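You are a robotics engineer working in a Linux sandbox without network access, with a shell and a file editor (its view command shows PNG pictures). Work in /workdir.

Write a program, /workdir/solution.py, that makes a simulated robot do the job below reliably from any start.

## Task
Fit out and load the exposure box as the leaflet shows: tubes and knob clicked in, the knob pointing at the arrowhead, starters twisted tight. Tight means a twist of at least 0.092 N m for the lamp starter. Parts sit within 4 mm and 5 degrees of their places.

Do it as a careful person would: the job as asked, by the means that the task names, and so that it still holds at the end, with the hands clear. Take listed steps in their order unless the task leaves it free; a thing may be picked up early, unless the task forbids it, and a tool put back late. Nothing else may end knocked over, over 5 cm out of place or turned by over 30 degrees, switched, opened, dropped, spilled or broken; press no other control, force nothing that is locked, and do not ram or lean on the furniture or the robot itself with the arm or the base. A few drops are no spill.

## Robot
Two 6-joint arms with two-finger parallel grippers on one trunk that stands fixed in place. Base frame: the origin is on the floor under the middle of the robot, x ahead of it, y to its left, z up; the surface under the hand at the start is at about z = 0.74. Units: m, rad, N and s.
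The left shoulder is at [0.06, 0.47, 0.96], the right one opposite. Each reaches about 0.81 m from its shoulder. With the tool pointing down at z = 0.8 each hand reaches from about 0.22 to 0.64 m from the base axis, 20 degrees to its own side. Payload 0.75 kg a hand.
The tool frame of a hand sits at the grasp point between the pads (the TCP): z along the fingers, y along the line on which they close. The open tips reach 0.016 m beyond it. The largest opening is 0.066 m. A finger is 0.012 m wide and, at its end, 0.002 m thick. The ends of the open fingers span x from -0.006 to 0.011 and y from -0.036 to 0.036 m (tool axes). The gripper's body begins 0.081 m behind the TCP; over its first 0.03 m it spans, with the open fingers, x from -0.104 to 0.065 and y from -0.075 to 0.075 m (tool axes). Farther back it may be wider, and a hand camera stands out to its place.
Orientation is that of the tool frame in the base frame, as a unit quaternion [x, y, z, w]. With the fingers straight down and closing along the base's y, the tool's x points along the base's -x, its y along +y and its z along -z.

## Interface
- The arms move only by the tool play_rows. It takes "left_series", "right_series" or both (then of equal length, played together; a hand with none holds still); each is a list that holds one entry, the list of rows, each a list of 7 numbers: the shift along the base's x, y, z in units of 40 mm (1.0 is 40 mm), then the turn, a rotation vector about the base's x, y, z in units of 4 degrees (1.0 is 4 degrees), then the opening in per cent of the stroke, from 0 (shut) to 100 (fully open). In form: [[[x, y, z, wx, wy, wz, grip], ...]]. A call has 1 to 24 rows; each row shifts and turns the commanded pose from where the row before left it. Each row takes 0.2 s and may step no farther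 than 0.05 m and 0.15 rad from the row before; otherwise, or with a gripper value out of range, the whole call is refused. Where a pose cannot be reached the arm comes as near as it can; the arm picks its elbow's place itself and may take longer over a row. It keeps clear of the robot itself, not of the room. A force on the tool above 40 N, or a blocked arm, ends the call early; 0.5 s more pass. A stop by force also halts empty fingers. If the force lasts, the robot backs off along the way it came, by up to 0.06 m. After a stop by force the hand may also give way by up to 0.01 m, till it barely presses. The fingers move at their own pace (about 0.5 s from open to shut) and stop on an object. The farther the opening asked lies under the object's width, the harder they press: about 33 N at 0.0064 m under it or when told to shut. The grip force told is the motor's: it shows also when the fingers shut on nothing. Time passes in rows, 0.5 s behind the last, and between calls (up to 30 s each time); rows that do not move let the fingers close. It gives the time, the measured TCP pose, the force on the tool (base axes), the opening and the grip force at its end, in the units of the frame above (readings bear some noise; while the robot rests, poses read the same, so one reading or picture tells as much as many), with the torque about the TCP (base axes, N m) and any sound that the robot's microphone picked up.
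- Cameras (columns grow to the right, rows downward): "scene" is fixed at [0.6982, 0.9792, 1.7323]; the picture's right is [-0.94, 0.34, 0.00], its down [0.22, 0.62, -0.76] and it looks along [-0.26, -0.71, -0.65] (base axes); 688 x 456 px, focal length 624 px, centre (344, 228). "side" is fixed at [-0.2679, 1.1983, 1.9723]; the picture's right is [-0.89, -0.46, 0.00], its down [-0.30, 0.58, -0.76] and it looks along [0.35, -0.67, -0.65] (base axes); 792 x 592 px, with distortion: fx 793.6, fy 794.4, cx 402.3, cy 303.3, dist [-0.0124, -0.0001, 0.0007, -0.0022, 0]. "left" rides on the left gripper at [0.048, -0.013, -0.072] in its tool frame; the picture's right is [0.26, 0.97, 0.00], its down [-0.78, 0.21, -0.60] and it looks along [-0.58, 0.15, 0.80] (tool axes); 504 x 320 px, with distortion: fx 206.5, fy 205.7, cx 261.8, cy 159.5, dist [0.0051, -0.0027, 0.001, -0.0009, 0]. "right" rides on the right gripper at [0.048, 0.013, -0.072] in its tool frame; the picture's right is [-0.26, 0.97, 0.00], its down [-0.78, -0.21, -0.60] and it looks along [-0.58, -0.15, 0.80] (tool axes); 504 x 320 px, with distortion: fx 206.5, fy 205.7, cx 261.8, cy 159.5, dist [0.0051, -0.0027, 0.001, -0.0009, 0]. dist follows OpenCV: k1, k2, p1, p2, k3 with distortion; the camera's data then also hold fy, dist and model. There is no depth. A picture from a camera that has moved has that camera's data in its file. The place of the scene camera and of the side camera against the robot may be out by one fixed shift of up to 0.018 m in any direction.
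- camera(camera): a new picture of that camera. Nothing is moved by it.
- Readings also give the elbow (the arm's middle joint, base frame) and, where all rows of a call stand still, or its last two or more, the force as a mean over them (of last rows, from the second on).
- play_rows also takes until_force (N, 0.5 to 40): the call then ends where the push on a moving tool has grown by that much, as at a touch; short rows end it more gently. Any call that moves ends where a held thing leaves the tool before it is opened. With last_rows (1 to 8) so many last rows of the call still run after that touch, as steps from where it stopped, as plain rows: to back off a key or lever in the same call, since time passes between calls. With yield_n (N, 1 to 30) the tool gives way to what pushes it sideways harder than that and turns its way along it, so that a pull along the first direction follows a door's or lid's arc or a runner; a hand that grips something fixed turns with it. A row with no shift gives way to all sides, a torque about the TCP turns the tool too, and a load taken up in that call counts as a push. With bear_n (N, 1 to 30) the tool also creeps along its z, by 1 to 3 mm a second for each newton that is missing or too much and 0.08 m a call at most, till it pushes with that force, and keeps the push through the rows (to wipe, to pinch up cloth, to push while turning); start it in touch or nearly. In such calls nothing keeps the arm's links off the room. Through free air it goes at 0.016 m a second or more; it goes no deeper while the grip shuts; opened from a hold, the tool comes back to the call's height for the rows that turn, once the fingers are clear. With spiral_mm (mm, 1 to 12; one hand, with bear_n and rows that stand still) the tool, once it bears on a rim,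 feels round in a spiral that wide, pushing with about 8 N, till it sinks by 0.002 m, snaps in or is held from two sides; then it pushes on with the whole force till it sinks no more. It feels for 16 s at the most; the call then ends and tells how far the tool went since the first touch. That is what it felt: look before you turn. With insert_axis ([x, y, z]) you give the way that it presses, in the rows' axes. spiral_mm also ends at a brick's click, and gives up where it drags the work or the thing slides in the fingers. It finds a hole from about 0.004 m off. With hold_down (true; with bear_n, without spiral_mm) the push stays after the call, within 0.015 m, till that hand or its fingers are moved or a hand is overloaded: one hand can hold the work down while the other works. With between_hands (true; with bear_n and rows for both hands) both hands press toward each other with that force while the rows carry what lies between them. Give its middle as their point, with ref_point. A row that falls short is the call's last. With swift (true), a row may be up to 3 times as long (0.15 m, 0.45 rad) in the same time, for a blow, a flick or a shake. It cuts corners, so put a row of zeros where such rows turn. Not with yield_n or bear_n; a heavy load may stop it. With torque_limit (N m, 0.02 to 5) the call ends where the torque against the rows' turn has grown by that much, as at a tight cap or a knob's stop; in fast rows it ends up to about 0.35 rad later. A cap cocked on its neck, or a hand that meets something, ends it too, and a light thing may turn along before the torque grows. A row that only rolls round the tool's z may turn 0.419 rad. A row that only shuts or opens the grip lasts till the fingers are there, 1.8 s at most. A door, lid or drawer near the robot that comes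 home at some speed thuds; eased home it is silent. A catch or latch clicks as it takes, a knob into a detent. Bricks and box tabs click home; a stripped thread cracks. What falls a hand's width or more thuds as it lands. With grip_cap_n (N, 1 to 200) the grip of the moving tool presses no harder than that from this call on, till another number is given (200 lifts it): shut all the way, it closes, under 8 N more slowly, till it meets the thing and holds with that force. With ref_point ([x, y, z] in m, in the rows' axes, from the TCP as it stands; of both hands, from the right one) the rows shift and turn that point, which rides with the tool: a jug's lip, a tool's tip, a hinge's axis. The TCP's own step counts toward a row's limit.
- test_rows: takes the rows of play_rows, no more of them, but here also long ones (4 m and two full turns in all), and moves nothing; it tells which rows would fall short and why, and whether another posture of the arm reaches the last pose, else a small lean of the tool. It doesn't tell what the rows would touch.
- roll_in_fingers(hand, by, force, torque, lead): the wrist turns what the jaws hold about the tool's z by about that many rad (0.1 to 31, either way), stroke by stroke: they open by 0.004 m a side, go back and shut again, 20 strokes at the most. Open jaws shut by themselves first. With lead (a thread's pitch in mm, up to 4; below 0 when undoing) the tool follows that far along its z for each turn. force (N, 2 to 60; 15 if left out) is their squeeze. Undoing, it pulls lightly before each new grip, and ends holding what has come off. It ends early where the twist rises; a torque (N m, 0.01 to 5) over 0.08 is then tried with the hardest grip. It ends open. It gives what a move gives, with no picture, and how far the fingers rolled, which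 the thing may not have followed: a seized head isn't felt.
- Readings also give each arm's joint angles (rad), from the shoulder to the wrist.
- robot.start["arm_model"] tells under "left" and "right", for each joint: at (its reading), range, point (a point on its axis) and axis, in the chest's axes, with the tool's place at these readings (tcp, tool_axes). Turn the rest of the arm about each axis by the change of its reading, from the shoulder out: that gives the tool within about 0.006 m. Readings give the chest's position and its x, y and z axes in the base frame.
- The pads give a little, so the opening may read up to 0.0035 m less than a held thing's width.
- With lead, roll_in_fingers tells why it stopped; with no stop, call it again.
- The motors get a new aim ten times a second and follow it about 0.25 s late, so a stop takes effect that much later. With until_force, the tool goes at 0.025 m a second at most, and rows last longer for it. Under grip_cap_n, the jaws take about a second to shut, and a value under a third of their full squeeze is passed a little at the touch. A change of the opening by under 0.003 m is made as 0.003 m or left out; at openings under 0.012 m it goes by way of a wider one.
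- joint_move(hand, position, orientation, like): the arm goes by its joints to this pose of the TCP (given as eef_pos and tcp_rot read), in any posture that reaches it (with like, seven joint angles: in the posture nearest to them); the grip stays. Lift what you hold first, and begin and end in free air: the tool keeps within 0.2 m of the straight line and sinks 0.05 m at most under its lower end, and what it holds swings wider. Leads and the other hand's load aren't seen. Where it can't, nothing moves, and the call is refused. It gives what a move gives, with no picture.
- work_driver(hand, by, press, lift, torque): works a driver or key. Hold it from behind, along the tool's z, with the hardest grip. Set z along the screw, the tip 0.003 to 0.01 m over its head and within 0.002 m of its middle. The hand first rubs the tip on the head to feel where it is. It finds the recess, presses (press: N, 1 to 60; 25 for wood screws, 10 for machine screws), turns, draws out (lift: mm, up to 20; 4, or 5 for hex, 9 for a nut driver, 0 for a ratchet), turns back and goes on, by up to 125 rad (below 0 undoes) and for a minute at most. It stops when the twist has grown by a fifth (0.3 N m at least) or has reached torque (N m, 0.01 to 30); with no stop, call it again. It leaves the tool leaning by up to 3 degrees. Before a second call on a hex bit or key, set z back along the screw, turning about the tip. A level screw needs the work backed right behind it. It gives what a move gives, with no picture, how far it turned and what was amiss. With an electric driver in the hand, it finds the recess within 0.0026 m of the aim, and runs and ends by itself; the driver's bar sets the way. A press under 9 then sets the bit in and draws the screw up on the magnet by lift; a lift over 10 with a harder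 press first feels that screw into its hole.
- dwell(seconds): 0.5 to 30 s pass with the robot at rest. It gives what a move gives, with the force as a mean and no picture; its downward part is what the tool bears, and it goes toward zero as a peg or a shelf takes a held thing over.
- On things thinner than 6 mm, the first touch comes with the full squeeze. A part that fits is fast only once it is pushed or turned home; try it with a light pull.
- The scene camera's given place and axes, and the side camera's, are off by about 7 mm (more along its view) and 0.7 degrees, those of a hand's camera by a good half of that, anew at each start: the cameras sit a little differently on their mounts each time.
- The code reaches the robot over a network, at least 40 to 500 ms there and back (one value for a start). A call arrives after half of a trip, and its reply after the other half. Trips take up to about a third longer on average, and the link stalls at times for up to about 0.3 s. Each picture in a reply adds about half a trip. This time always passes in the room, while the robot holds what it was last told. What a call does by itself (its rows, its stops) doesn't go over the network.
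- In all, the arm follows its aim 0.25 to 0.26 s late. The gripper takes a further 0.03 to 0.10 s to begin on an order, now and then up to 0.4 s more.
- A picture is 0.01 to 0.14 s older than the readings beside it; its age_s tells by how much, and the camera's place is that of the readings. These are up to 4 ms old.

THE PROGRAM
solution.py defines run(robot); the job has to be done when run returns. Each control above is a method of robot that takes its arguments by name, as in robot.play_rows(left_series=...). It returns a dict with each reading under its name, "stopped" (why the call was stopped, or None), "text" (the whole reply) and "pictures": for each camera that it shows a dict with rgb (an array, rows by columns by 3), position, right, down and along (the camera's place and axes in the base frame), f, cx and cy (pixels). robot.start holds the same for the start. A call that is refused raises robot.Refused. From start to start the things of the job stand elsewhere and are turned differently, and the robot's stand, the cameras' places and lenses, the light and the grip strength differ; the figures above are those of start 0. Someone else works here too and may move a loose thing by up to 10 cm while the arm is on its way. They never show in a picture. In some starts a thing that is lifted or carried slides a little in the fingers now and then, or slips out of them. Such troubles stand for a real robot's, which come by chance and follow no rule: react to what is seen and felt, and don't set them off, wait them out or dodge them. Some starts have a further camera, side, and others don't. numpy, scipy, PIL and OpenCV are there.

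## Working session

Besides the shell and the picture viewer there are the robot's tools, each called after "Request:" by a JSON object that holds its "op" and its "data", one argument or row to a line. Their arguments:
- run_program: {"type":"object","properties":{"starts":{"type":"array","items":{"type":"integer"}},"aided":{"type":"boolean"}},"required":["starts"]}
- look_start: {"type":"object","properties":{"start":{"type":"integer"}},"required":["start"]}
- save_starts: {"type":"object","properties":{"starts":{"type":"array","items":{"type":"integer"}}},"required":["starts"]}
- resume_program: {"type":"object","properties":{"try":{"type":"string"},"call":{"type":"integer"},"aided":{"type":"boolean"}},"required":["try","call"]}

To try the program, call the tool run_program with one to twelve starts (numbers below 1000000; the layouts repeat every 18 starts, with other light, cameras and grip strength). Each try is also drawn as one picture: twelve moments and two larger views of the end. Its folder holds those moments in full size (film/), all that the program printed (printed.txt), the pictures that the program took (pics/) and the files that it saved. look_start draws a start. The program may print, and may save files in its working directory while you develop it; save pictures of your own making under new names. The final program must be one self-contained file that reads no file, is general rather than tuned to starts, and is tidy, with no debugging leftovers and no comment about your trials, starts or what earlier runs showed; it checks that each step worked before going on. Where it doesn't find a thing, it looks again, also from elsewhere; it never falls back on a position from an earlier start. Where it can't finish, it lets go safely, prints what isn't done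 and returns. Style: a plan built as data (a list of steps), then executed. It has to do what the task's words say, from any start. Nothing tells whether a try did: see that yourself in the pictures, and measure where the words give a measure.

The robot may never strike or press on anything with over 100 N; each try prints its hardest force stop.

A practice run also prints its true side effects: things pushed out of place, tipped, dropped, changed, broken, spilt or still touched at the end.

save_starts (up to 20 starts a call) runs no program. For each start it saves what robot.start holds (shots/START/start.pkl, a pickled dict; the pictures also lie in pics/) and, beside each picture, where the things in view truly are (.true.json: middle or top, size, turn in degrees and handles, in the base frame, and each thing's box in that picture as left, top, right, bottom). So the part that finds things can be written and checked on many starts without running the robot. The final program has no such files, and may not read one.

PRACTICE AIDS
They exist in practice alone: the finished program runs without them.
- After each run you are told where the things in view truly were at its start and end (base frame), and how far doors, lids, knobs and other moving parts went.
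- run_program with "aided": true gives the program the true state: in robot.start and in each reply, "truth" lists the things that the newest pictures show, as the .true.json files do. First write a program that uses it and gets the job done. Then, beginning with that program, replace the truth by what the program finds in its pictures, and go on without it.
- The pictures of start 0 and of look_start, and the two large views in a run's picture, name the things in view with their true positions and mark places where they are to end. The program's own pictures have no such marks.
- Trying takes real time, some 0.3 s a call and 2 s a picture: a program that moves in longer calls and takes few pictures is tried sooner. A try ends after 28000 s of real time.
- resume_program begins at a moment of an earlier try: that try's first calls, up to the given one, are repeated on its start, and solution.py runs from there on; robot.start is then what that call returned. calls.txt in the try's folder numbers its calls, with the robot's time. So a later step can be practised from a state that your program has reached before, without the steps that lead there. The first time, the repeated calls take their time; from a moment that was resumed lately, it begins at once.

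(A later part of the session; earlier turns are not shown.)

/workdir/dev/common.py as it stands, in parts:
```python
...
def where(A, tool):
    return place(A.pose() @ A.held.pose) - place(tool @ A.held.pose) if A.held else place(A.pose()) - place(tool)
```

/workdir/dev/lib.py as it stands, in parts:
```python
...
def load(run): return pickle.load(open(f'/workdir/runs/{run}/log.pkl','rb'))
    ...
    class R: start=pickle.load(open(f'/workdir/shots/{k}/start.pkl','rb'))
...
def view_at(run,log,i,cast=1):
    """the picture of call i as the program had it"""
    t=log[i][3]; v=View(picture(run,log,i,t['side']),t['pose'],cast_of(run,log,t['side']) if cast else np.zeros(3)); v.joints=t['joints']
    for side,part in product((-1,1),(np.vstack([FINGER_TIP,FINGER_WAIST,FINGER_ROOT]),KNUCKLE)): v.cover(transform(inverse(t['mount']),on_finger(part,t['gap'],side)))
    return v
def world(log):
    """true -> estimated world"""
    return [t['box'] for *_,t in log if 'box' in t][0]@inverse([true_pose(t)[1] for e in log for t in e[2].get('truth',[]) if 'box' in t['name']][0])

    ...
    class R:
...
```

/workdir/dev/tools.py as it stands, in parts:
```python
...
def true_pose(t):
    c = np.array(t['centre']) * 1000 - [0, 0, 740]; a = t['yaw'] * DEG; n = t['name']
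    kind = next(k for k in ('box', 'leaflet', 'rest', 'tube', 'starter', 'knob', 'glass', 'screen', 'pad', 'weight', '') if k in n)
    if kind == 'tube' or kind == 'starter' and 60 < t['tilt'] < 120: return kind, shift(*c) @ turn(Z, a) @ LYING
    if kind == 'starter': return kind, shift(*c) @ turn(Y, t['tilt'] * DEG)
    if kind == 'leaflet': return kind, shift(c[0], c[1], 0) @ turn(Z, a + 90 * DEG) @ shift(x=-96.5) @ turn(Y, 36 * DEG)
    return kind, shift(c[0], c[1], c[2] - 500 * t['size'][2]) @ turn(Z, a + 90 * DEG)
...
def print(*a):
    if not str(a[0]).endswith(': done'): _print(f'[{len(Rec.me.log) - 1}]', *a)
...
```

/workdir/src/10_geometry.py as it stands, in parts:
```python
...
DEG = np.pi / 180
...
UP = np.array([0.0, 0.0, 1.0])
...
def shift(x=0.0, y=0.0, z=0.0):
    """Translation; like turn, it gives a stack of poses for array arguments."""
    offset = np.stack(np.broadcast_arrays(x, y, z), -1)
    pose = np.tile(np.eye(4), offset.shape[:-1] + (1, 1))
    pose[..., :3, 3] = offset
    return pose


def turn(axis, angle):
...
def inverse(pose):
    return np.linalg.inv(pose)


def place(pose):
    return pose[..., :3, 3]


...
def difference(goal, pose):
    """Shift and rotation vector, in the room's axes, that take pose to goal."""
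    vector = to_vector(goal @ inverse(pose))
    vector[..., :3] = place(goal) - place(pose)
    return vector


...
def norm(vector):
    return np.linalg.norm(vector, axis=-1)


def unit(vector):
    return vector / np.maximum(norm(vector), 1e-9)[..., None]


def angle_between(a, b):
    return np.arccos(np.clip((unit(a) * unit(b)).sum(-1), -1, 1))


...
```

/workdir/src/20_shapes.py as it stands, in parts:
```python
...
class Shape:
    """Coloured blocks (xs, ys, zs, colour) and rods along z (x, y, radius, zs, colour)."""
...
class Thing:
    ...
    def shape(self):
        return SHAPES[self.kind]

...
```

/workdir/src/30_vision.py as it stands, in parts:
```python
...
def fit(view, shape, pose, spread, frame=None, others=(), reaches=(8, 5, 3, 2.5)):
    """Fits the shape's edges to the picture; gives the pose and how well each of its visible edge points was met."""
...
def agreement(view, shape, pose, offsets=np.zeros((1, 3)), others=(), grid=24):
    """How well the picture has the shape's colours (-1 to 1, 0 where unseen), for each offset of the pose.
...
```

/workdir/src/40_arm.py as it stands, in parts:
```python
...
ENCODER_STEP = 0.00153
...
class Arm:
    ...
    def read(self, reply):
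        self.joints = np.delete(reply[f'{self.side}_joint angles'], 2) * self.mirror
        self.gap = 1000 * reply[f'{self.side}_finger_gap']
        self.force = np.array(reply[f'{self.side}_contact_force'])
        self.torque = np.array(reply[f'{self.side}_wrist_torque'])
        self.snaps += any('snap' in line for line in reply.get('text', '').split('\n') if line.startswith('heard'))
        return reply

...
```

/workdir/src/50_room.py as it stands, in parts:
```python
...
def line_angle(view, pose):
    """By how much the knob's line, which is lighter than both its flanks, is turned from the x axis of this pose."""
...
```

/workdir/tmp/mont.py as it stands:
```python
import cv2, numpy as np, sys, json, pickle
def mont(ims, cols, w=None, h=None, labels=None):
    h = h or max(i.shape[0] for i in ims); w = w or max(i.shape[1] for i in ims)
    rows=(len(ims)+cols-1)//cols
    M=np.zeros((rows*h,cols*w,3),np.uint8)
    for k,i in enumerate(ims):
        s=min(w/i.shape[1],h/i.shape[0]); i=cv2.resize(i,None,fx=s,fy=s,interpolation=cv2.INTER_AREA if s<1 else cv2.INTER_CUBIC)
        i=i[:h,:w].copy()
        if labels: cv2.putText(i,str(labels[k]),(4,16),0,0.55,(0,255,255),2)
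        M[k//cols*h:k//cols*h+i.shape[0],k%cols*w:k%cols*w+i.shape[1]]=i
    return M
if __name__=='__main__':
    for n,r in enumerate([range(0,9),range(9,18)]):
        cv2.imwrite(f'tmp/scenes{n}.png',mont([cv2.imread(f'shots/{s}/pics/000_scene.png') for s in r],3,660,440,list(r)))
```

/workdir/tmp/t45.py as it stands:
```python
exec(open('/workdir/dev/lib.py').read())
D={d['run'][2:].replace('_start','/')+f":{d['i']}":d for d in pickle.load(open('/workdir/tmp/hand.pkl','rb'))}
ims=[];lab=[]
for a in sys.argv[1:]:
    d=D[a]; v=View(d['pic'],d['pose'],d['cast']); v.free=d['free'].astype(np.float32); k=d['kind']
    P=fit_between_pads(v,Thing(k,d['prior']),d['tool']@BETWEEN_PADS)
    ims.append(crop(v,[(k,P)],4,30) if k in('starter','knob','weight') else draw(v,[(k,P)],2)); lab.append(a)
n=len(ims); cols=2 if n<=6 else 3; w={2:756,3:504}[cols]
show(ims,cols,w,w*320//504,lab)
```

View /workdir/tmp/a.png

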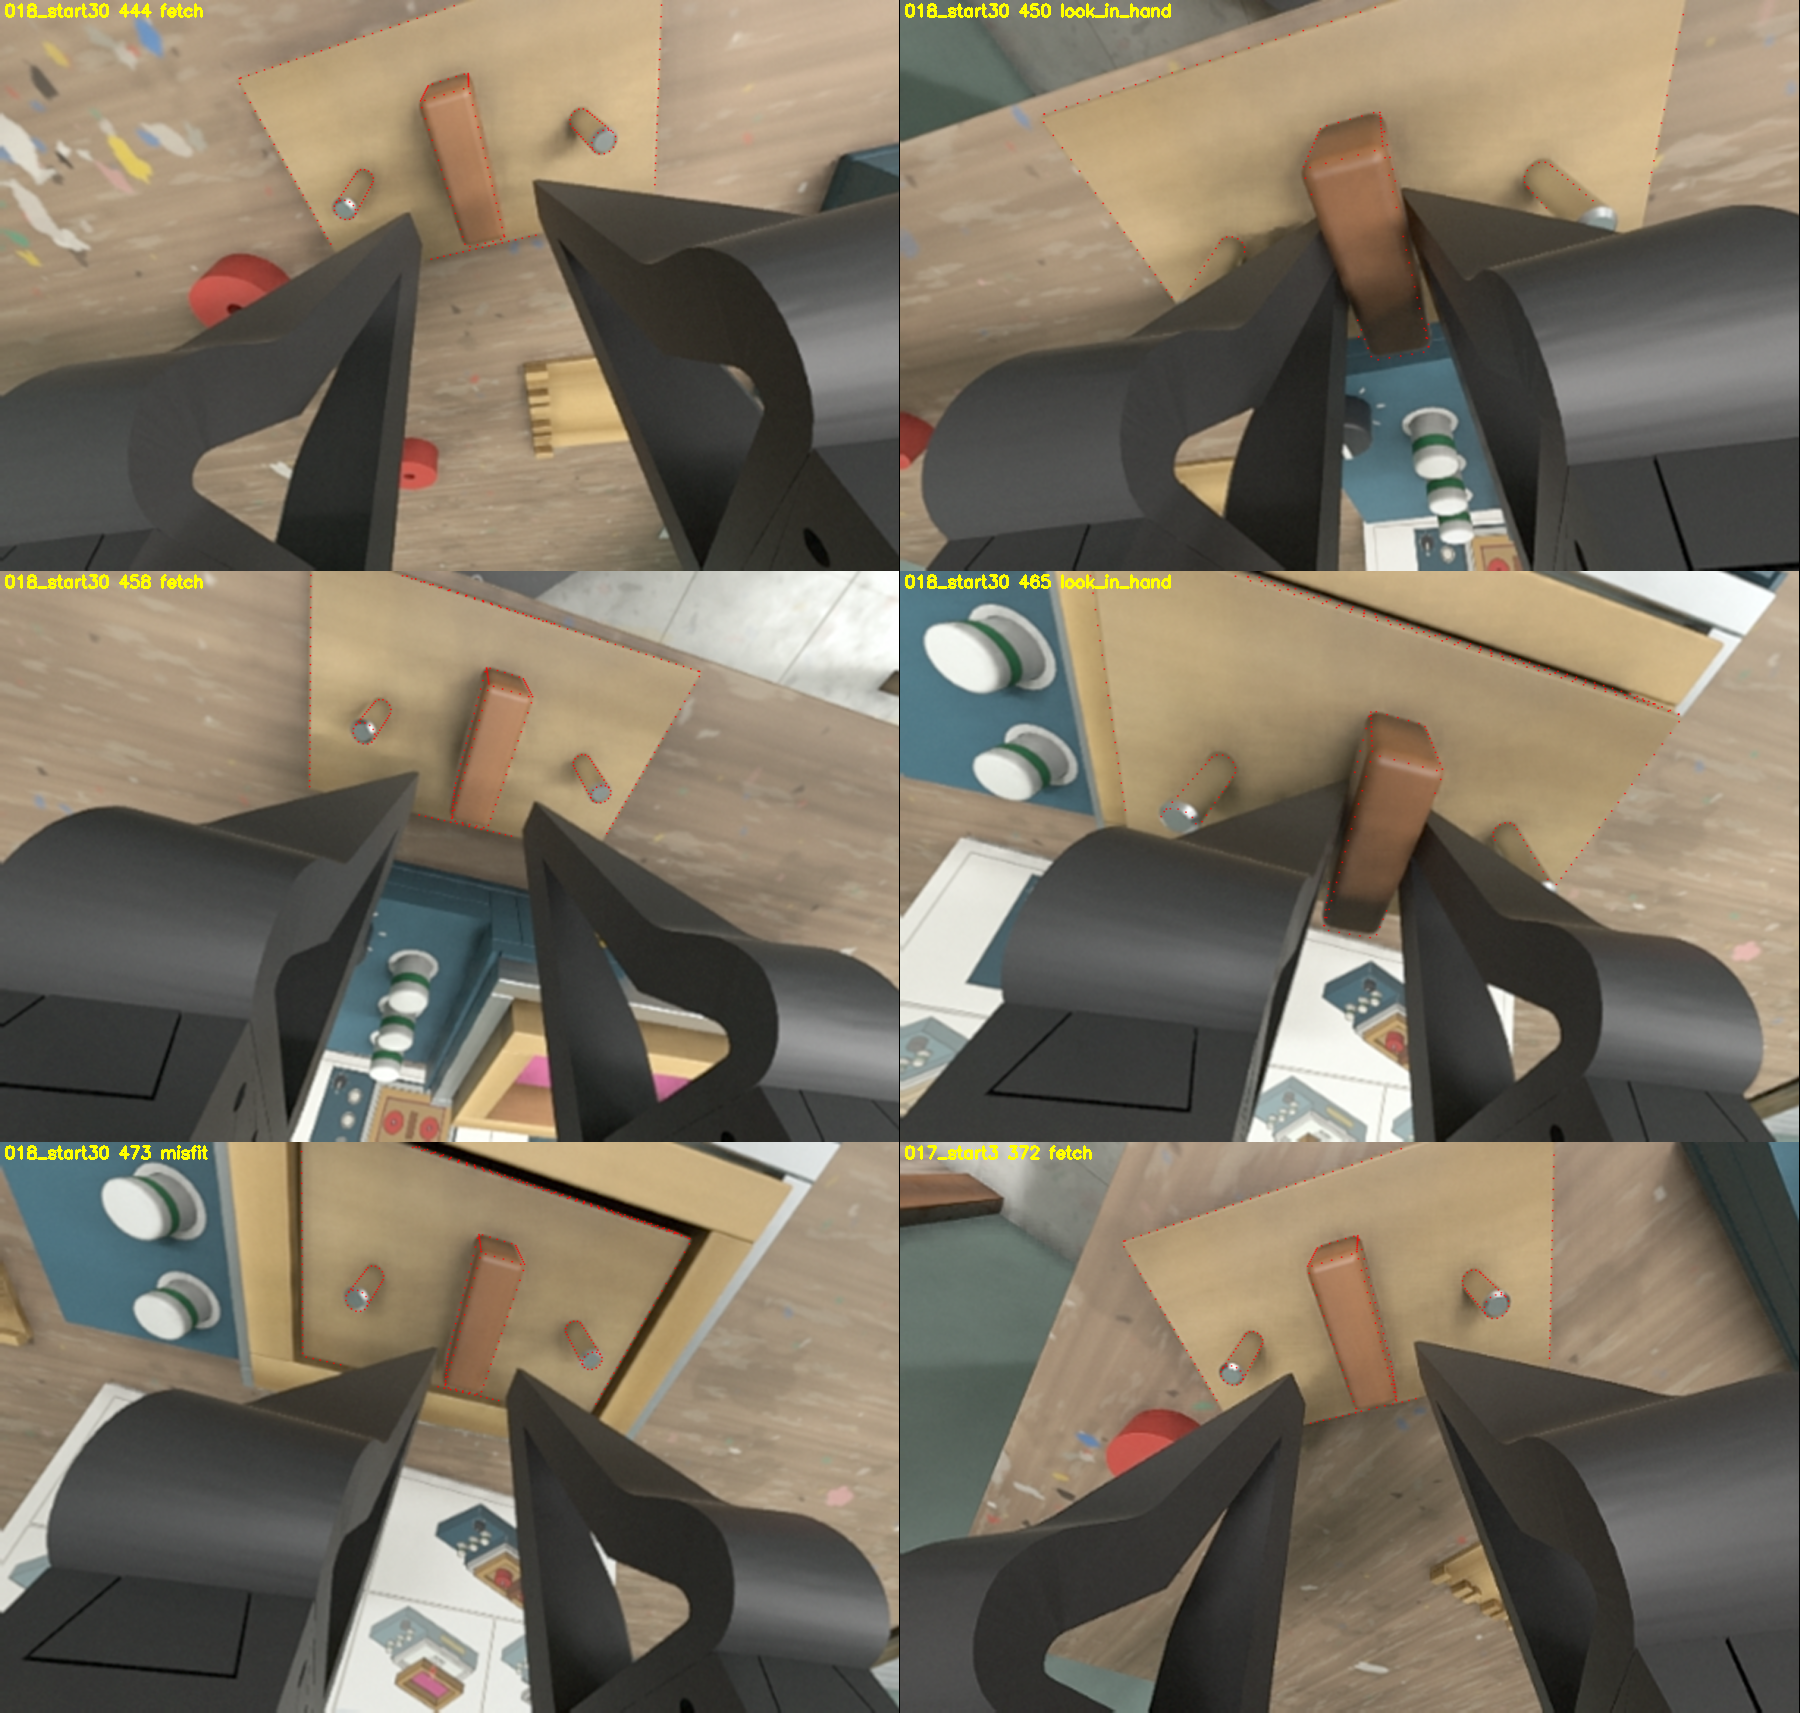

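```bash
cd /workdir; cat > tmp/over.py <<'E'
def fit_between_pads(view, thing, pads):
    lever = norm(thing.middle - place(pads)) + thing.shape.radius
    poses = pads @ turn(Y, np.linspace(-3, 3, 7) * min(5 / lever, 0.12)) @ inverse(pads) @ thing.pose
    offsets = np.array([(x, 0, z) for x, z in product(np.linspace(-9, 9, 9), repeat=2)]) @ pads[:3, :3].T
    scores = np.array([agreement(view, thing.shape, pose, offsets)[0] for pose in poses])
    starts = [thing.pose] + [shift(*offsets[scores[k].argmax()]) @ poses[k] for k in (-scores.max(1)).argsort()[:4]]
    spread = (2.5, 0.4, 1.5, 0.008, 2.5 / lever, 0.012)
    fits = [fit(view, thing.shape, pose, spread, pads, (), (10, 6, 4, 3, 2.5)) for pose in starts]
    merits = np.array([(met - 0.15).sum() * max(0.1, 0.5 + agreement(view, thing.shape, pose)[0][0]) for pose, met in fits])
    if os.environ.get('V'): print(thing.kind, merits.round(0), [len(m) for _, m in fits], np.round([m.mean() for _, m in fits],2), np.round([agreement(view, thing.shape, pose)[0][0] for pose, _ in fits],2), np.round([norm(difference(p,thing.pose)[3:])/DEG for p,_ in fits]))
    pose = fits[merits.argmax() if merits.max() > 1.3 * merits[0] + 3 else 0][0]
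    return pose @ turn(Z, line_angle(view, pose)) if thing.kind == 'knob' else pose
E
sed -i 's/et=abs(tl-90)-abs(d\[.tilt.\]-90\*(d\[.tilt.\]>45))/et=abs(tl-90)/' tmp/t44.py; python tmp/t44.py all | cut -c1-700
sed -i '1a exec(open("/workdir/tmp/over.py").read()) if os.path.exists("/workdir/tmp/over.py") else 0' tmp/t45.py; V=1 python tmp/t45.py 8/18:237 8/18:301 8/30:256 8/34:217 8/34:269 8/34:355 9/29:96 9/34:234 8/34:437
```

```text
tube 39 bias [ 0.37  0.32 -0.46] sd [0.75 1.75 1.35] tilt err 0.7±0.6 slide: >1mm 0.88 >2.5mm 0.78
   bad: 8/24:83[-0.4  2.8 -2.7]t0 8/24:101[ 0.7 -2.6 -0.5]t0 8/29:147[-0.3  2.6 -0.5]t1 8/29:182[-0.3  2.7 -0.7]t0 8/34:105[ 2.5 -4.1 -4.9]t1 8/34:139[ 1.6  2.7 -1.6]t1 7/3:82[0.6 2.1 0.7]t2 7/3:97[ 0.1 -2.8  1.2]t0 7/3:117[1.1 2.4 0.9]t2 7/3:153[0.  3.8 0.5]t1
   slid: 8/18:109=6 8/18:129=6 8/18:149=10 8/24:83=6 8/24:101=7 8/24:130=7 8/24:148=8 8/24:169=9 8/24:185=11 8/29:111=10 8/29:127=10 8/29:147=13 8/29:163=9 8/29:182=8 8/29:197=9 8/30:82=13 8/30:98=8 8/30:122=6 8/30:139=11 8/30:162=5 8/30:179=8 8/34:83=12 8/34:105=14 8/34:119=8 8/34:139=12 8/34:156=10 8/34:198=10 7/3:82=7 7/3:97=10 7/3:117=6 7/3:132=11 7/3:153=10 7/3:169=9 7/8:83=4 7/8:100=9 7/8:120=3 7/8:142=5 7/8:177=10
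starter 71 bias [ 0.11 -0.07  0.35] sd [0.86 0.87 1.27] tilt err 0.7±1.5 slide: >1mm 0.35 >2.5mm 0.22
   bad: 8/18:301[-1.   3.7  1.4]t8 8/34:355[-3.  -0.1  0.7]t-1
   slid: 8/18:168=3 8/18:220=3 8/18:237=7 8/18:301=3 8/18:319=4 8/24:210=4 8/24:245=4 8/24:284=6 8/24:332=4 8/24:437=5 8/29:233=4 8/29:249=3 8/29:385=4 8/30:256=9 8/30:342=5 8/34:217=13 8/34:234=4 8/34:269=3 8/34:288=5 8/34:304=4 8/34:352=4 8/34:355=3 8/34:370=5 7/3:189=4 7/3:224=6 7/3:240=4 7/3:275=3 7/3:289=5 7/8:224=4 7/8:250=6 9/20:187=4 9/29:96=3 9/29:129=4 9/29:136=4 9/34:100=5 9/34:161=4
knob 14 bias [0.15 0.   0.69] sd [1.54 0.6  0.83] tilt err -0.2±1.5 slide: >1mm 0.59 >2.5mm 0.27
   bad: 8/18:416[-2.2  0.6  0.7]t-1 9/34:234[ 4.7 -1.3 -0.1]t-5
   slid: 8/18:416=3 8/24:489=3 8/29:418=4 8/30:376=3 8/34:437=4 9/18:157=4 9/18:164=3 9/34:234=4
glass 7 bias [ 0.39 -1.12  2.3 ] sd [0.8  2.41 1.46] tilt err -0.5±1.0 slide: >1mm 1.00 >2.5mm 0.93
   bad: 8/29:442[-0.4 -6.3  4.4]t2 8/30:404[0.7 2.2 1.6]t-1
   slid: 8/24:520=10 8/29:442=12 8/29:512=12 8/30:404=7 8/34:464=7 7/3:340=10 7/8:369=9
screen 5 bias [ 0.06 -0.3   0.88] sd [0.19 0.96 0.96] tilt err 0.3±0.1 slide: >1mm 0.95 >2.5mm 0.90
   bad:
   slid: 8/24:548=12 8/30:434=20 8/34:484=9 7/3:359=10 7/8:386=7
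pad 8 bias [ 0.29 -0.17  2.58] sd [0.44 0.41 3.32] tilt err 0.2±0.6 slide: >1mm 0.56 >2.5mm 0.34
   bad:
   slid: 8/24:580=9 8/30:465=8 7/3:378=3 7/3:394=6 7/8:404=10
weight 16 bias [0.07 0.25 1.29] sd [0.38 0.48 1.19] tilt err -0.1±0.3 slide: >1mm 0.05 >2.5mm 0.03
   bad:
   slid: 8/24:614=3
starter [13. 14. 18. 18. 18.] [124, 52, 55, 103, 118] [0.27 0.41 0.46 0.33 0.32] [0.35 0.54 0.53 0.49 0.44] [ 1. 14. 20.  6.  1.]
starter [-9. 28. 19. 21. 21.] [120, 41, 58, 124, 85] [0.05 0.77 0.48 0.33 0.41] [0.24 0.59 0.51 0.47 0.48] [ 0. 14. 20.  2.  7.]
starter [26. 23. 23. 26. 25.] [130, 37, 40, 127, 128] [0.36 0.73 0.69 0.36 0.35] [0.47 0.58 0.57 0.46 0.46] [ 1. 21. 14.  2.  1.]
starter [19. 17. 14. 11. 19.] [130, 38, 50, 106, 130] [0.3  0.58 0.43 0.26 0.3 ] [0.47 0.56 0.49 0.47 0.47] [ 0. 21. 14.  6.  0.]
starter [24. 20. 20. 21. 24.] [130, 36, 37, 115, 130] [0.34 0.68 0.67 0.33 0.34] [0.47 0.54 0.52 0.49 0.47] [ 0. 20. 14.  5.  0.]
starter [ 27.  27.  28. 100.  27.] [38, 38, 38, 128, 99] [0.82 0.82 0.83 0.84 0.42] [0.58 0.58 0.57 0.63 0.51] [ 1.  1.  6. 24.  7.]
starter [69. 69. 64. 59. 84.] [145, 176, 139, 141, 180] [0.68 0.55 0.62 0.59 0.63] [0.4  0.47 0.47 0.47 0.47] [2. 5. 2. 2. 7.]
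knob [42.  9. 10. 35. -2.] [149, 150, 155, 146, 155] [0.44 0.21 0.22 0.39 0.14] [0.49 0.51 0.47 0.5  0.5 ] [ 6. 11.  1. 14.  4.]
knob [102.  91. 120. 102.  69.] [152, 164, 152, 150, 150] [0.7  0.61 0.8  0.71 0.54] [0.71 0.7  0.71 0.71 0.68] [0. 9. 5. 0. 5.]
```

View /workdir/tmp/a.png

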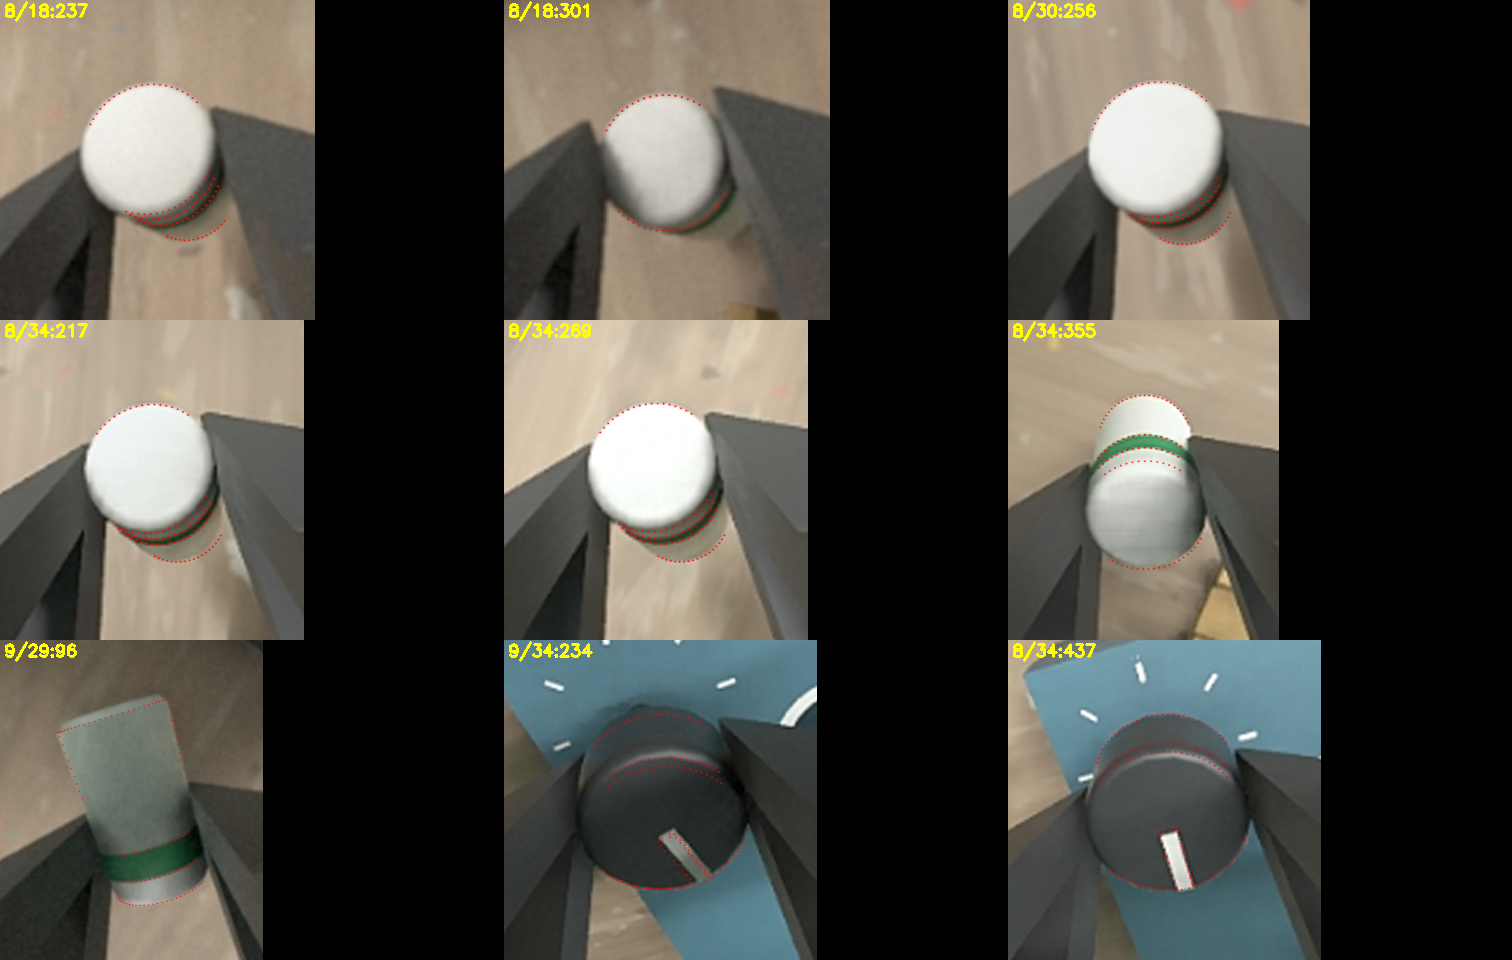

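```bash
cd /workdir; cat > tmp/t49.py <<'E'
# slide during the lift: true pose in the tool frame after the grip, and afterwards
exec(open('/workdir/dev/lib.py').read())
np.set_printoptions(precision=0)
for run in sys.argv[1:]:
    log=load(run)
    if not any('box' in t for *_,t in log): continue
    W=world(log); o=[]; n=0
    for i,(nm,kw,r,t) in enumerate(log[:-1]):
        if nm!='play_rows' or 'pose' not in t or t['stack'][-3:-1]!=['close_on','grip'] or not log[i+1][3].get('held'): continue
        k=log[i+1][3]['held'][0]; n+=1; rel=[]
        for j in range(i,min(i+12,len(log))):
            t2,r2=log[j][3],log[j][2]
            if log[j][0]!='play_rows' or 'pose' not in t2: continue
            if j>i and (not t2.get('held') or 'let_go' in t2['stack'] or r2[t2['side']+'_contact_force'][2]>9): break
            c=[(W@true_pose(x)[1],x['tilt']) for x in r2.get('truth',[]) if true_pose(x)[0]==k]
            if c: M,tl=min(c,key=lambda M:norm(place(M[0])-place(t2['pose']))); rel.append((j,place(inverse(t2['pose'])@M),tl))
        for (j0,a,ta),(j1,b,tb) in zip(rel,rel[1:]):
            if norm(a-b)>2.7: o.append(f'{j1}:{k[:3]}{"L" if j0==i else ""}{b-a}')
    print(run,n,*o)
E
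python tmp/t49.py 014_start{0,3,8} 017_start{0,3,8} 018_start{18,20,24,29,30,34} 019_start{18,20,29,34} | cut -c1-600; python dev/tr.py 018_start18 293 306 | cut -c1-200
```

```text
014_start0 3
014_start3 8 125:tub[-2. -2. -0.] 216:tub[-1. -0. -3.] 279:tub[-1.  2.  1.]
014_start8 1
017_start0 11 151:sta[-1. -1.  3.] 197:sta[-6. -0.  1.] 293:sta[-4.  1. -0.]
017_start3 19 223:sta[ 3. -2. -0.] 274:sta[ 6. -0. -2.] 438:wei[ 3.  1. -1.]
017_start8 19 161:tub[-0.  3.  1.] 249:sta[ 5.  1. -2.] 294:sta[-5.  1.  1.] 309:sta[-1. -2. -2.] 335:kno[ 0.  2. -2.] 474:wei[ 1. -2. -2.]
018_start18 12 127:tub[ 1.  3. -1.] 300:sta[-3. -0. -1.] 344:kno[ 3.  1. -1.] 431:kno[ 2.  1. -2.]
018_start20 4 171:tub[-5.  7. -1.]
018_start24 22
018_start29 19 146:tub[ 3. -0.  0.] 732:gla[ 3.  1. 18.] 733:gla[ -2.  -2. -10.]
018_start30 21
018_start34 24 216:sta[-4.  2. -1.] 268:sta[-4.  1.  1.] 335:sta[-1. -3.  2.] 354:sta[-3. -1. -2.] 389:sta[-2. -2. -1.]
019_start18 2 155:kno[ 3.  0. -1.]
019_start20 4 100:sta[-3. -2.  0.]
019_start29 3 127:sta[ 3. -1.  1.]
019_start34 3 82:sta[ 3.  1. -0.]
293 r fetch>travel (432.7,-293.1,76.8) err(0.3,-0.8,0.9)
294 r fetch
295 r close_on>glide (428.7,-294.7,47.4) err(0.7,0.1,0.3) F(3,-1,2) g34.6
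296 r close_on>glide (428.3,-295.1,21.9) err(0.2,-0.3,-1.2) F(-8,0,6) g34.6
297 r fetch>close_on>grip (429.9,-294.5,22.4) F(-5,0,4) g19.8
298 r close_on>glide (427.4,-294.8,45.6) err(-2.4,-0.3,-1.7) F(10,2,-9) g19.8 held(428.8,-279.8,36.3) true(428.2,-269.5,34.0) 89
300 r set_down>travel (430.1,-288.7,64.8) err(0.1,0.5,1.6)
301 r fetch>set_down>look_in_hand inhand(-4.3,0.1,9.9)(-0.0,15.5,-0.1) est-true(-1.0,4.1,1.7) tilt6.0
302 r set_down>glide (429.6,-286.6,52.1) err(-0.3,-0.7,-1.7) F(-0,-0,-6) g19.8 held(429.8,-280.7,24.3) true(431.5,-284.4,24.0) 16
303 r set_down>glide (432.6,-284.4,48.0) err(2.7,1.5,4.2) F(-6,-2,6) g19.8 held(433.1,-278.4,20.2) true(433.4,-282.4,20.0) 17
304 r let_go>glide (433.1,-283.6,48.0) err(0.5,0.8,0.0) F(2,-0,-2) g19.8 held(433.6,-277.6,20.3) true(434.4,-281.4,20.0) 17
305 r set_down>let_go>grip (433.1,-283.6,48.0) F(2,-1,-2) g33.8 held(433.6,-277.6,20.3) true(436.5,-286.3,18.0) 0
306 r let_go>glide (433.2,-282.2,99.3) err(0.1,1.4,1.3) F(4,0,-6) g33.8 leg ('right', 0, 21, 0, ([ 433., -278.,   18.]), ([ 335., -137.,   40.]), True)
```

```bash
cd /workdir; cat > tmp/t50.py <<'E'
# things that moved while not held
exec(open('/workdir/dev/lib.py').read())
np.set_printoptions(precision=0)
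for run in sys.argv[1:]:
    log=load(run); o=[]; last=None
    for i,(nm,kw,r,t) in enumerate(log):
        if 'truth' not in r: continue
        T=[(x['name'],np.array(x['centre'])*1000) for x in r['truth']]
        if last:
            for n,c in T:
                old=[c0 for n0,c0 in last if n0==n]; new=[c1 for n1,c1 in T if n1==n]
                if len(old)==len(new) and min(norm(c-c0) for c0 in old)>8 and c[2]<775 and not t.get('held') and not log[i-1][3].get('held') and nm!='camera':
                    gone=[c0 for c0 in old if min(norm(c0-c1) for c1 in new)>8]
                    o.append(f"{i}:{n.split()[-1]}{gone and c-gone[0]}@{t.get('stack',['',''])[-4:-2]}")
        last=T
    print(run,*o)
E
python tmp/t50.py 008_start{0,2,3,6,10,15} 014_start{0,3,8} 017_start{0,3,8} 018_start{18,20,24,29,30,34} 019_start{18,20,29,34} | cut -c1-600
```

```text
008_start0
008_start2
008_start3
008_start6 46:pad[  6. -63.   0.]@[]
008_start10 50:pad[18. 12.  0.]@[]
008_start15
014_start0
014_start3
014_start8
017_start0
017_start3
017_start8 149:tube[-31. -86.   0.]@['fetch', 'travel'] 215:rest[ -1.  -4. -14.]@['recover', 'glide']
018_start18 297:starter[3. 8. 1.]@['fetch', 'close_on']
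018_start20 79:tube[9. 7. 0.]@['fetch', 'close_on'] 79:tube[42. 19.  0.]@['fetch', 'close_on'] 79:tube[77. 32.  0.]@['fetch', 'close_on'] 79:rest[8. 5. 0.]@['fetch', 'close_on'] 148:tube[8. 3. 0.]@['fetch', 'close_on'] 148:tube[42. 16.  0.]@['fetch', 'close_on']
018_start24
018_start29 223:pad[  9. -28.   0.]@['fetch', 'travel']
018_start30
018_start34
019_start18
019_start20
019_start29
019_start34
```

```bash
cd /workdir; cat > tmp/t51.py <<'E'
exec(open('/workdir/dev/lib.py').read())
for run in sys.argv[1:]:
    log=load(run); W=world(log); o=''; y0=None
    for i,(nm,kw,r,t) in enumerate(log):
        if nm!='play_rows' or 'pose' not in t or 'twist_tight' not in t['stack']: continue
        s=t['side']; c=[x for x in r.get('truth',[]) if 'starter' in x['name']]
        x=min(c,key=lambda x:norm(place(W@true_pose(x)[1])-place(t['pose']))) if c else None
        if 'let_go' in t['stack'] and 'grip' in t['stack']: o+=f"\n  {t['step'][-1]}{s[0]} "; y0=x['yaw']
        tz=np.dot(r[s+'_wrist_torque'],t['pose'][:3,2])
        if t['stack'][-3:-1]==['twist_tight','grip'] and r[s+'_finger_gap']<.025: o+=f"| tilt{angle_between(t['pose'][:3,2],-UP)/DEG:.0f} z{x['centre'][2]*1000-740:.0f} {tz:.2f} "; j0=t['joints'][5]
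        if t['stack'][-3:-1]==['twist_tight','drive']: o+=f"{(t['joints'][5]-j0)/DEG:.0f}/{(y0-x['yaw']+20)%360-20:.0f}:{tz:.2f} "
    print(run,o)
E
python tmp/t51.py 017_start{0,3,8} 018_start{18,24,29,30,34}
```

```text
017_start0 
  1r | tilt0 z41 -0.04 83/83:-0.05 94/94:-0.17 106/103:-0.31 118/103:-0.21 
  2r | tilt0 z41 0.02 83/84:-0.15 94/90:-0.26 106/90:-0.33 
  3r | tilt0 z41 -0.01 83/84:-0.15 94/90:-0.26 106/90:-0.26 
017_start3 
  1r | tilt13 z41 0.02 92/83:-0.14 105/91:-0.23 118/91:-0.21 
  2r | tilt0 z41 0.02 84/83:-0.05 95/95:-0.09 107/105:-0.22 119/105:-0.20 
  3r | tilt0 z41 0.01 82/83:-0.19 94/90:-0.29 106/90:-0.18 
017_start8 
  1r | tilt0 z41 0.02 83/83:-0.17 94/89:-0.40 107/89:-0.26 
  2r | tilt0 z41 -0.04 83/84:-0.10 94/95:-0.23 106/105:-0.33 
  3r | tilt0 z41 -0.10 82/83:-0.20 94/89:-0.28 106/89:-0.36 
018_start18 
  1r | tilt0 z41 0.05 82/83:-0.12 94/91:-0.29 106/91:-0.21 
  2r | tilt0 z41 0.04 83/83:-0.20 94/90:-0.39 106/90:-0.33 
  3r | tilt0 z41 0.02 82/83:-0.20 94/90:-0.31 106/90:-0.27 
018_start24 
  1l | tilt34 z41 0.05 123/85:-0.07 133/90:-0.22 | tilt34 z40 0.06 9/90:-0.22 
  2l | tilt24 z41 -0.00 108/84:0.01 121/90:-0.16 133/90:-0.12 138/90:-0.24 | tilt24 z40 -0.01 10/90:-0.31 
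  3l | tilt12 z41 -0.02 92/84:-0.11 105/90:-0.28 119/90:-0.26 
018_start29 
  1l | tilt34 z41 -0.06 124/84:-0.14 131/90:-0.14 | tilt34 z40 0.02 11/90:-0.13 25/90:-0.15 47/90:-0.16 71/90:-0.17 93/90:-0.22 111/90:-0.28 
  2r | tilt24 z41 0.02 106/84:-0.10 118/91:-0.27 122/91:-0.24 
  3l | tilt12 z41 -0.02 93/84:-0.02 106/96:-0.05 119/104:-0.18 131/104:-0.22 
018_start30 
  1r | tilt24 z41 0.01 105/74:-0.27 118/86:-0.27 121/90:-0.29 
  2l | tilt12 z41 0.02 90/86:-0.15 103/91:-0.25 116/91:-0.27 
  3r | tilt0 z41 0.04 83/83:-0.04 95/95:-0.10 107/107:-0.15 118/115:-0.37 130/115:-0.28 
018_start34 
  1r | tilt12 z41 0.03 92/82:-0.09 105/90:-0.27 118/90:-0.28 
  2r | tilt0 z41 -0.02 83/85:-0.05 95/97:-0.15 106/104:-0.36 118/104:-0.30 
  3r | tilt0 z41 0.02 83/83:-0.12 94/89:-0.31 106/89:-0.31 
```

```bash
cd /workdir; cat > tmp/t52.py <<'E'
exec(open('/workdir/dev/lib.py').read())
np.set_printoptions(precision=1)
def tube(r): return Shape(rods=[(0, 0, r, (-68, -58), 'steel'), (0, 0, r, (-58, 58), 'lilac'), (0, 0, r, (58, 68), 'steel')], step=2.0)
S={(r,s):tube(r) for r in(8,7.85,7.7) for s in(3,1)}
A={k:[] for k in S}
for run in sys.argv[1:]:
    log=load(run); W=world(log); R={k:[] for k in S}
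    for i,(n,kw,r,t) in enumerate(log):
        if n=='camera' and t['step'].startswith('tube') and t['stack'][-2]=='fetch':
            v=view_at(run,log,i); tool=t['pose']@inverse(t['mount'])
            T=min([W@M for k,M in map(true_pose,r['truth']) if k=='tube'],key=lambda M:norm(place(M)-place(tool)))
            if norm((place(T)-place(tool))[:2])>40: continue
            ray=place(T)-place(v.pose); P0=shift(*ray*(10.5-T[2,3])/ray[2])@T
            for k,sh in S.items():
                P=fit(v,sh,P0,(8,8,k[1],.01,.01,.15),reaches=(6,4,3,2.5))[0]; R[k].append((place(P)-place(T))@tool[:3,:3])
    print(run,*[f'{k}:{-np.array(R[k])[:,2].mean():.1f}±{np.array(R[k])[:,2].std():.1f}' for k in S])
    for k in S: A[k]+=R[k]
for k in S: print(k,np.mean(A[k],0),np.std(A[k],0),np.abs(A[k]).max(0))
E
python tmp/t52.py 017_start{0,3,8} 018_start{18,24,29,30,34}
```

```text
017_start0 (8, 3):0.6±0.6 (8, 1):-0.4±1.7 (7.85, 3):2.5±0.7 (7.85, 1):-0.3±2.3 (7.7, 3):4.3±0.9 (7.7, 1):-0.1±2.6
017_start3 (8, 3):-0.4±0.2 (8, 1):-0.1±1.5 (7.85, 3):1.5±0.1 (7.85, 1):0.2±1.8 (7.7, 3):3.4±0.2 (7.7, 1):0.4±2.5
017_start8 (8, 3):1.1±1.3 (8, 1):1.4±1.3 (7.85, 3):2.7±1.2 (7.85, 1):1.8±1.5 (7.7, 3):4.3±1.2 (7.7, 1):2.1±2.0
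018_start18 (8, 3):-1.1±0.6 (8, 1):-0.9±1.7 (7.85, 3):0.8±0.6 (7.85, 1):-0.3±1.7 (7.7, 3):2.7±0.6 (7.7, 1):-0.1±2.1
018_start24 (8, 3):-2.0±0.7 (8, 1):0.6±1.8 (7.85, 3):-0.1±0.7 (7.85, 1):0.7±1.6 (7.7, 3):1.8±0.7 (7.7, 1):1.2±1.8
018_start29 (8, 3):-1.4±0.5 (8, 1):-0.4±1.9 (7.85, 3):0.3±0.5 (7.85, 1):-0.3±1.8 (7.7, 3):2.1±0.5 (7.7, 1):-0.2±2.2
018_start30 (8, 3):-1.9±0.8 (8, 1):0.2±1.9 (7.85, 3):0.1±0.7 (7.85, 1):0.1±1.7 (7.7, 3):1.9±0.6 (7.7, 1):0.3±2.1
018_start34 (8, 3):-1.1±1.4 (8, 1):1.0±1.9 (7.85, 3):-0.4±1.6 (7.85, 1):1.3±1.7 (7.7, 3):1.3±1.7 (7.7, 1):1.4±1.7
(8, 3) [-1.4  0.2  0.9] [1.3 0.7 1.4] [4.  2.6 3.1]
(8, 1) [-0.3  0.  -0.3] [1.9 0.7 1.9] [4.5 2.6 2.7]
(7.85, 3) [-0.2  0.2 -0.7] [1.1 0.7 1.4] [2.4 2.7 3.5]
(7.85, 1) [-0.3  0.  -0.5] [1.9 0.8 1.9] [4.8 2.6 2.9]
(7.7, 3) [ 1.2  0.2 -2.5] [1.1 0.8 1.4] [3.3 2.8 5.5]
(7.7, 1) [-0.2  0.  -0.8] [2.1 0.7 2.2] [5.4 2.6 3.5]
```

```bash
cd /workdir; cat > tmp/t53.py <<'E'
exec(open('/workdir/dev/lib.py').read())
np.set_printoptions(precision=1)
for run in sys.argv[1:]:
    log=load(run); prev={}; R={'left':[],'right':[]}
    for i,(n,kw,r,t) in enumerate(log):
        if n!='play_rows' or 'pose' not in t: continue
        s=t['side']
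        if 'path' in t and s in prev and not np.any(t['push']) and not r['stopped'] and t['stack'][-3] in('nudge','glide','travel') and t['stack'][-4] in('settle','fetch','look','make_way') :
            last,ways=prev[s],np.zeros(6)
            for q in t['path']:
                m=abs(q-last)>.65*ENCODER_STEP; ways,last=np.where(m,np.sign(q-last),ways),np.where(m,q,last)
            R[s].append((ways,(t['joints']-last)*1000,t['stack'][-3]=='nudge'))
        prev[s]=t['joints']
    for s,r in R.items():
        if len(r)<25: continue
        w,e,nd=map(np.array,zip(*r)); o=f'{run} {s[0]} '
        for name,m in('nudge',nd),('other',~nd):
            o+=f'{name} n={m.sum()} over '+' '.join('%4.1f'%np.median((e[m,j]*w[m,j])[w[m,j]!=0]) if (w[m,j]!=0).sum()>4 else '   -' for j in range(6))+' | '
        print(o,'sd nudge',e[nd].std(0))
E
python tmp/t53.py 017_start{3,8} 018_start{18,24,29,30,34} 019_start{18,20,29,34} 2>/dev/null
```

```text
017_start3 l nudge n=24 over    -    -    -  2.8  3.1  0.9 | other n=33 over  1.9  0.8  8.0  1.8 -1.0 -6.8 |  sd nudge [0.5 0.4 1.6 3.9 4.3 2.9]
017_start3 r nudge n=22 over    -    -    -  1.4  1.1 -1.1 | other n=48 over  0.3  1.0  3.0  5.9  0.1 -5.0 |  sd nudge [0.5 0.6 3.  3.4 6.3 2.8]
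017_start8 l nudge n=11 over    -    -    -  0.3 -0.5 -1.7 | other n=31 over  0.7 -1.2  3.6  9.8  1.0 -5.0 |  sd nudge [0.6 0.9 2.7 2.6 4.7 2.2]
017_start8 r nudge n=31 over    -    -    -  4.5  3.3 -0.1 | other n=58 over  1.1  0.9  5.0  6.4  2.7 -2.9 |  sd nudge [0.4 0.9 3.5 5.3 5.1 2.3]
018_start18 l nudge n=0 over    -    -    -    -    -    - | other n=46 over -0.1 -5.1  4.4  8.9  8.4 -3.5 |  sd nudge [nan nan nan nan nan nan]
018_start18 r nudge n=65 over    -    -    -  2.5  1.4  0.7 | other n=91 over  1.6 -3.7  0.1  5.5  1.3 -3.8 |  sd nudge [0.5 0.6 1.9 4.  4.6 4. ]
018_start24 l nudge n=72 over    -    -    -  1.9  0.7  0.9 | other n=65 over  0.7  1.2  6.1  1.7 -1.2 -2.4 |  sd nudge [0.4 0.5 4.2 5.  5.  4.1]
018_start24 r nudge n=23 over    -    -    -  4.0  3.0 -0.5 | other n=39 over  1.8  2.6  6.2 10.8  1.8 -8.2 |  sd nudge [0.7 0.  2.5 5.  4.1 2.1]
018_start29 l nudge n=123 over    -    -    -  0.7  0.4  0.6 | other n=112 over  0.0 -2.5  3.2  3.2  1.8  0.0 |  sd nudge [1.5 0.8 4.  3.8 4.8 3.4]
018_start29 r nudge n=13 over    -    -    -  3.5 -1.8 -1.2 | other n=51 over  1.8  2.4  4.4  8.9 -5.3 -5.7 |  sd nudge [0.  0.5 2.  3.7 5.9 2.7]
018_start30 l nudge n=40 over    -    -    -  1.6  0.3  0.6 | other n=47 over  1.4  0.4  6.7  4.3 -0.4 -3.8 |  sd nudge [0.5 2.5 6.8 3.1 5.3 3.1]
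018_start30 r nudge n=25 over    -    -    -  3.3  1.9  0.9 | other n=49 over  1.6  2.2  6.3  7.0 -1.0 -2.8 |  sd nudge [0.6 1.5 6.1 7.4 6.2 7. ]
018_start34 l nudge n=15 over    -    -    -  0.8  0.5 -1.7 | other n=37 over  2.2 -3.9  3.0  4.1 -0.2 -4.5 |  sd nudge [0.9 1.2 1.7 3.1 3.4 2.4]
018_start34 r nudge n=24 over    -    -    -  3.1  1.5 -0.1 | other n=61 over  1.4 -0.9  1.2  3.3  3.7 -2.6 |  sd nudge [0.4 1.  3.7 3.5 4.7 2.1]
019_start18 r nudge n=26 over    -    -    - -0.2  0.3 -0.4 | other n=37 over -1.3 -2.2  2.3  2.9  0.2 -1.1 |  sd nudge [1.  0.7 1.  4.9 3.1 5.2]
019_start20 r nudge n=27 over    -    -    -  3.2  1.8  1.8 | other n=45 over  0.8 -2.1  1.5  2.4  0.7 -1.2 |  sd nudge [0.7 1.  4.4 4.7 5.5 4.7]
019_start29 l nudge n=10 over    -    -    -  1.9  2.4 -1.2 | other n=44 over  0.3 -2.1  5.4  3.2  2.1  1.2 |  sd nudge [ 0.6  0.7 10.   3.   5.   4.1]
019_start29 r nudge n=2 over    -    -    -    -    -    - | other n=28 over  1.6 -1.4  4.0 11.1  1.2 -3.1 |  sd nudge [0.5 0.  1.  4.2 0.  1.5]
019_start34 r nudge n=24 over    -    -    -  4.4  2.3 -0.4 | other n=41 over -0.4 -2.4  3.8  3.8  1.7 -2.7 |  sd nudge [0.6 0.9 1.2 5.1 4.2 3.5]
```

```bash
cd /workdir; cat > tmp/t54.py <<'E'
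exec(open('/workdir/dev/lib.py').read())
np.set_printoptions(precision=1)
R={}
for run in sys.argv[1:]:
    log=load(run); prev={}
    for i,(n,kw,r,t) in enumerate(log):
        if n!='play_rows' or 'pose' not in t: continue
        s=t['side']
        if 'path' in t and s in prev and not np.any(t['push']) and not r['stopped'] and abs(t['pose'][2,3]-t['goal'][2,3])<6 and r[s+'_contact_force'][2]<8:
            last,ways=prev[s],np.zeros(6)
            for q in t['path']:
                m=abs(q-last)>.65*ENCODER_STEP; ways,last=np.where(m,np.sign(q-last),ways),np.where(m,q,last)
            k=t['stack'][-3]; dz=t['goal'][2,3]-prevp[s]
            if k=='glide': k+=('up' if dz>0 else 'down')+('L' if abs(dz)>12 else 'S')
            if k.startswith('glide') and abs(dz)<1: k='relax'
            R.setdefault(k,[]).append((ways,(t['joints']-last)*1000,difference(t['pose'],t['goal'])[:3]@np.c_[unit(place(t['pose'])*(1,1,0)-(60,470 if s=='left' else -470,0)),np.cross(UP,unit(place(t['pose'])*(1,1,0)-(60,470 if s=='left' else -470,0))),UP]))
        prev[s]=t['joints']; prevp=globals().get('prevp',{}); prevp[s]=t['pose'][2,3]
for k,r in R.items():
    if len(r)<30: continue
    w,e,x=map(np.array,zip(*r))
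    print(f'{k:11s} {len(r):4d} over',' '.join('%4.1f'%np.median((e[:,j]*w[:,j])[w[:,j]!=0]) if (w[:,j]!=0).sum()>9 else '   -' for j in range(6)),' bias',np.median(e,0),'mad',1.48*np.median(abs(e-np.median(e,0)),0),'rtz',np.median(x,0),1.48*np.median(abs(x-np.median(x,0)),0))
E
python tmp/t54.py 017_start{3,8} 018_start{18,24,30,34} 019_start{18,20,34} 2>/dev/null
```

```text
travel       675 over  1.6 -1.4  3.2  7.5  1.0 -4.1  bias [  0.4  -4.6   8.    0.5 -10.3  -0. ] mad [ 5.   8.  11.8 13.6 11.2 10.1] rtz [0.4 0.  0.2] [1.8 2.  2.9]
glidedownL   425 over -0.3 -0.3  1.1  0.5  2.0 -0.4  bias [ 0.  -0.3  0.9 -0.1 -2.1 -0.1] mad [1.5 3.6 5.1 3.5 6.4 4.4] rtz [ 0.  -0.  -0.2] [1.2 0.8 1.5]
glideupL     296 over    - -1.8  1.3  2.6  1.5 -1.0  bias [ 0.   1.7 -1.   0.   1.6  0. ] mad [0.  5.  6.5 3.  6.2 3. ] rtz [-0.1  0.  -0.8] [1.2 0.6 1.9]
glidedownS   291 over -0.3 -1.8  1.7  0.8  0.8 -0.0  bias [ 0.  -1.5  0.   0.  -0.6  0. ] mad [1.1 3.7 5.4 3.2 5.6 3.9] rtz [0.4 0.  0.8] [1.2 0.8 1.9]
relax        154 over -0.6 -2.4 -1.8  2.0 -1.7  0.9  bias [0. 0. 0. 0. 0. 0.] mad [0.  0.  1.5 1.5 3.  0. ] rtz [ 0. -0.  0.] [0.5 0.3 0.6]
nudge        428 over    -    -    -  2.2  1.4  0.3  bias [0. 0. 0. 0. 0. 0.] mad [0.  0.  0.  4.4 4.3 3. ] rtz [0.1 0.  0. ] [0.8 0.7 0.4]
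glideupS     109 over -1.1 -1.6  2.5  0.9  3.1 -0.4  bias [ 0.   1.1 -2.2 -0.3  2.6  0.4] mad [1.7 4.7 6.9 3.7 6.5 3.3] rtz [-0.1 -0.3 -0.1] [1.3 0.9 1.9]
```

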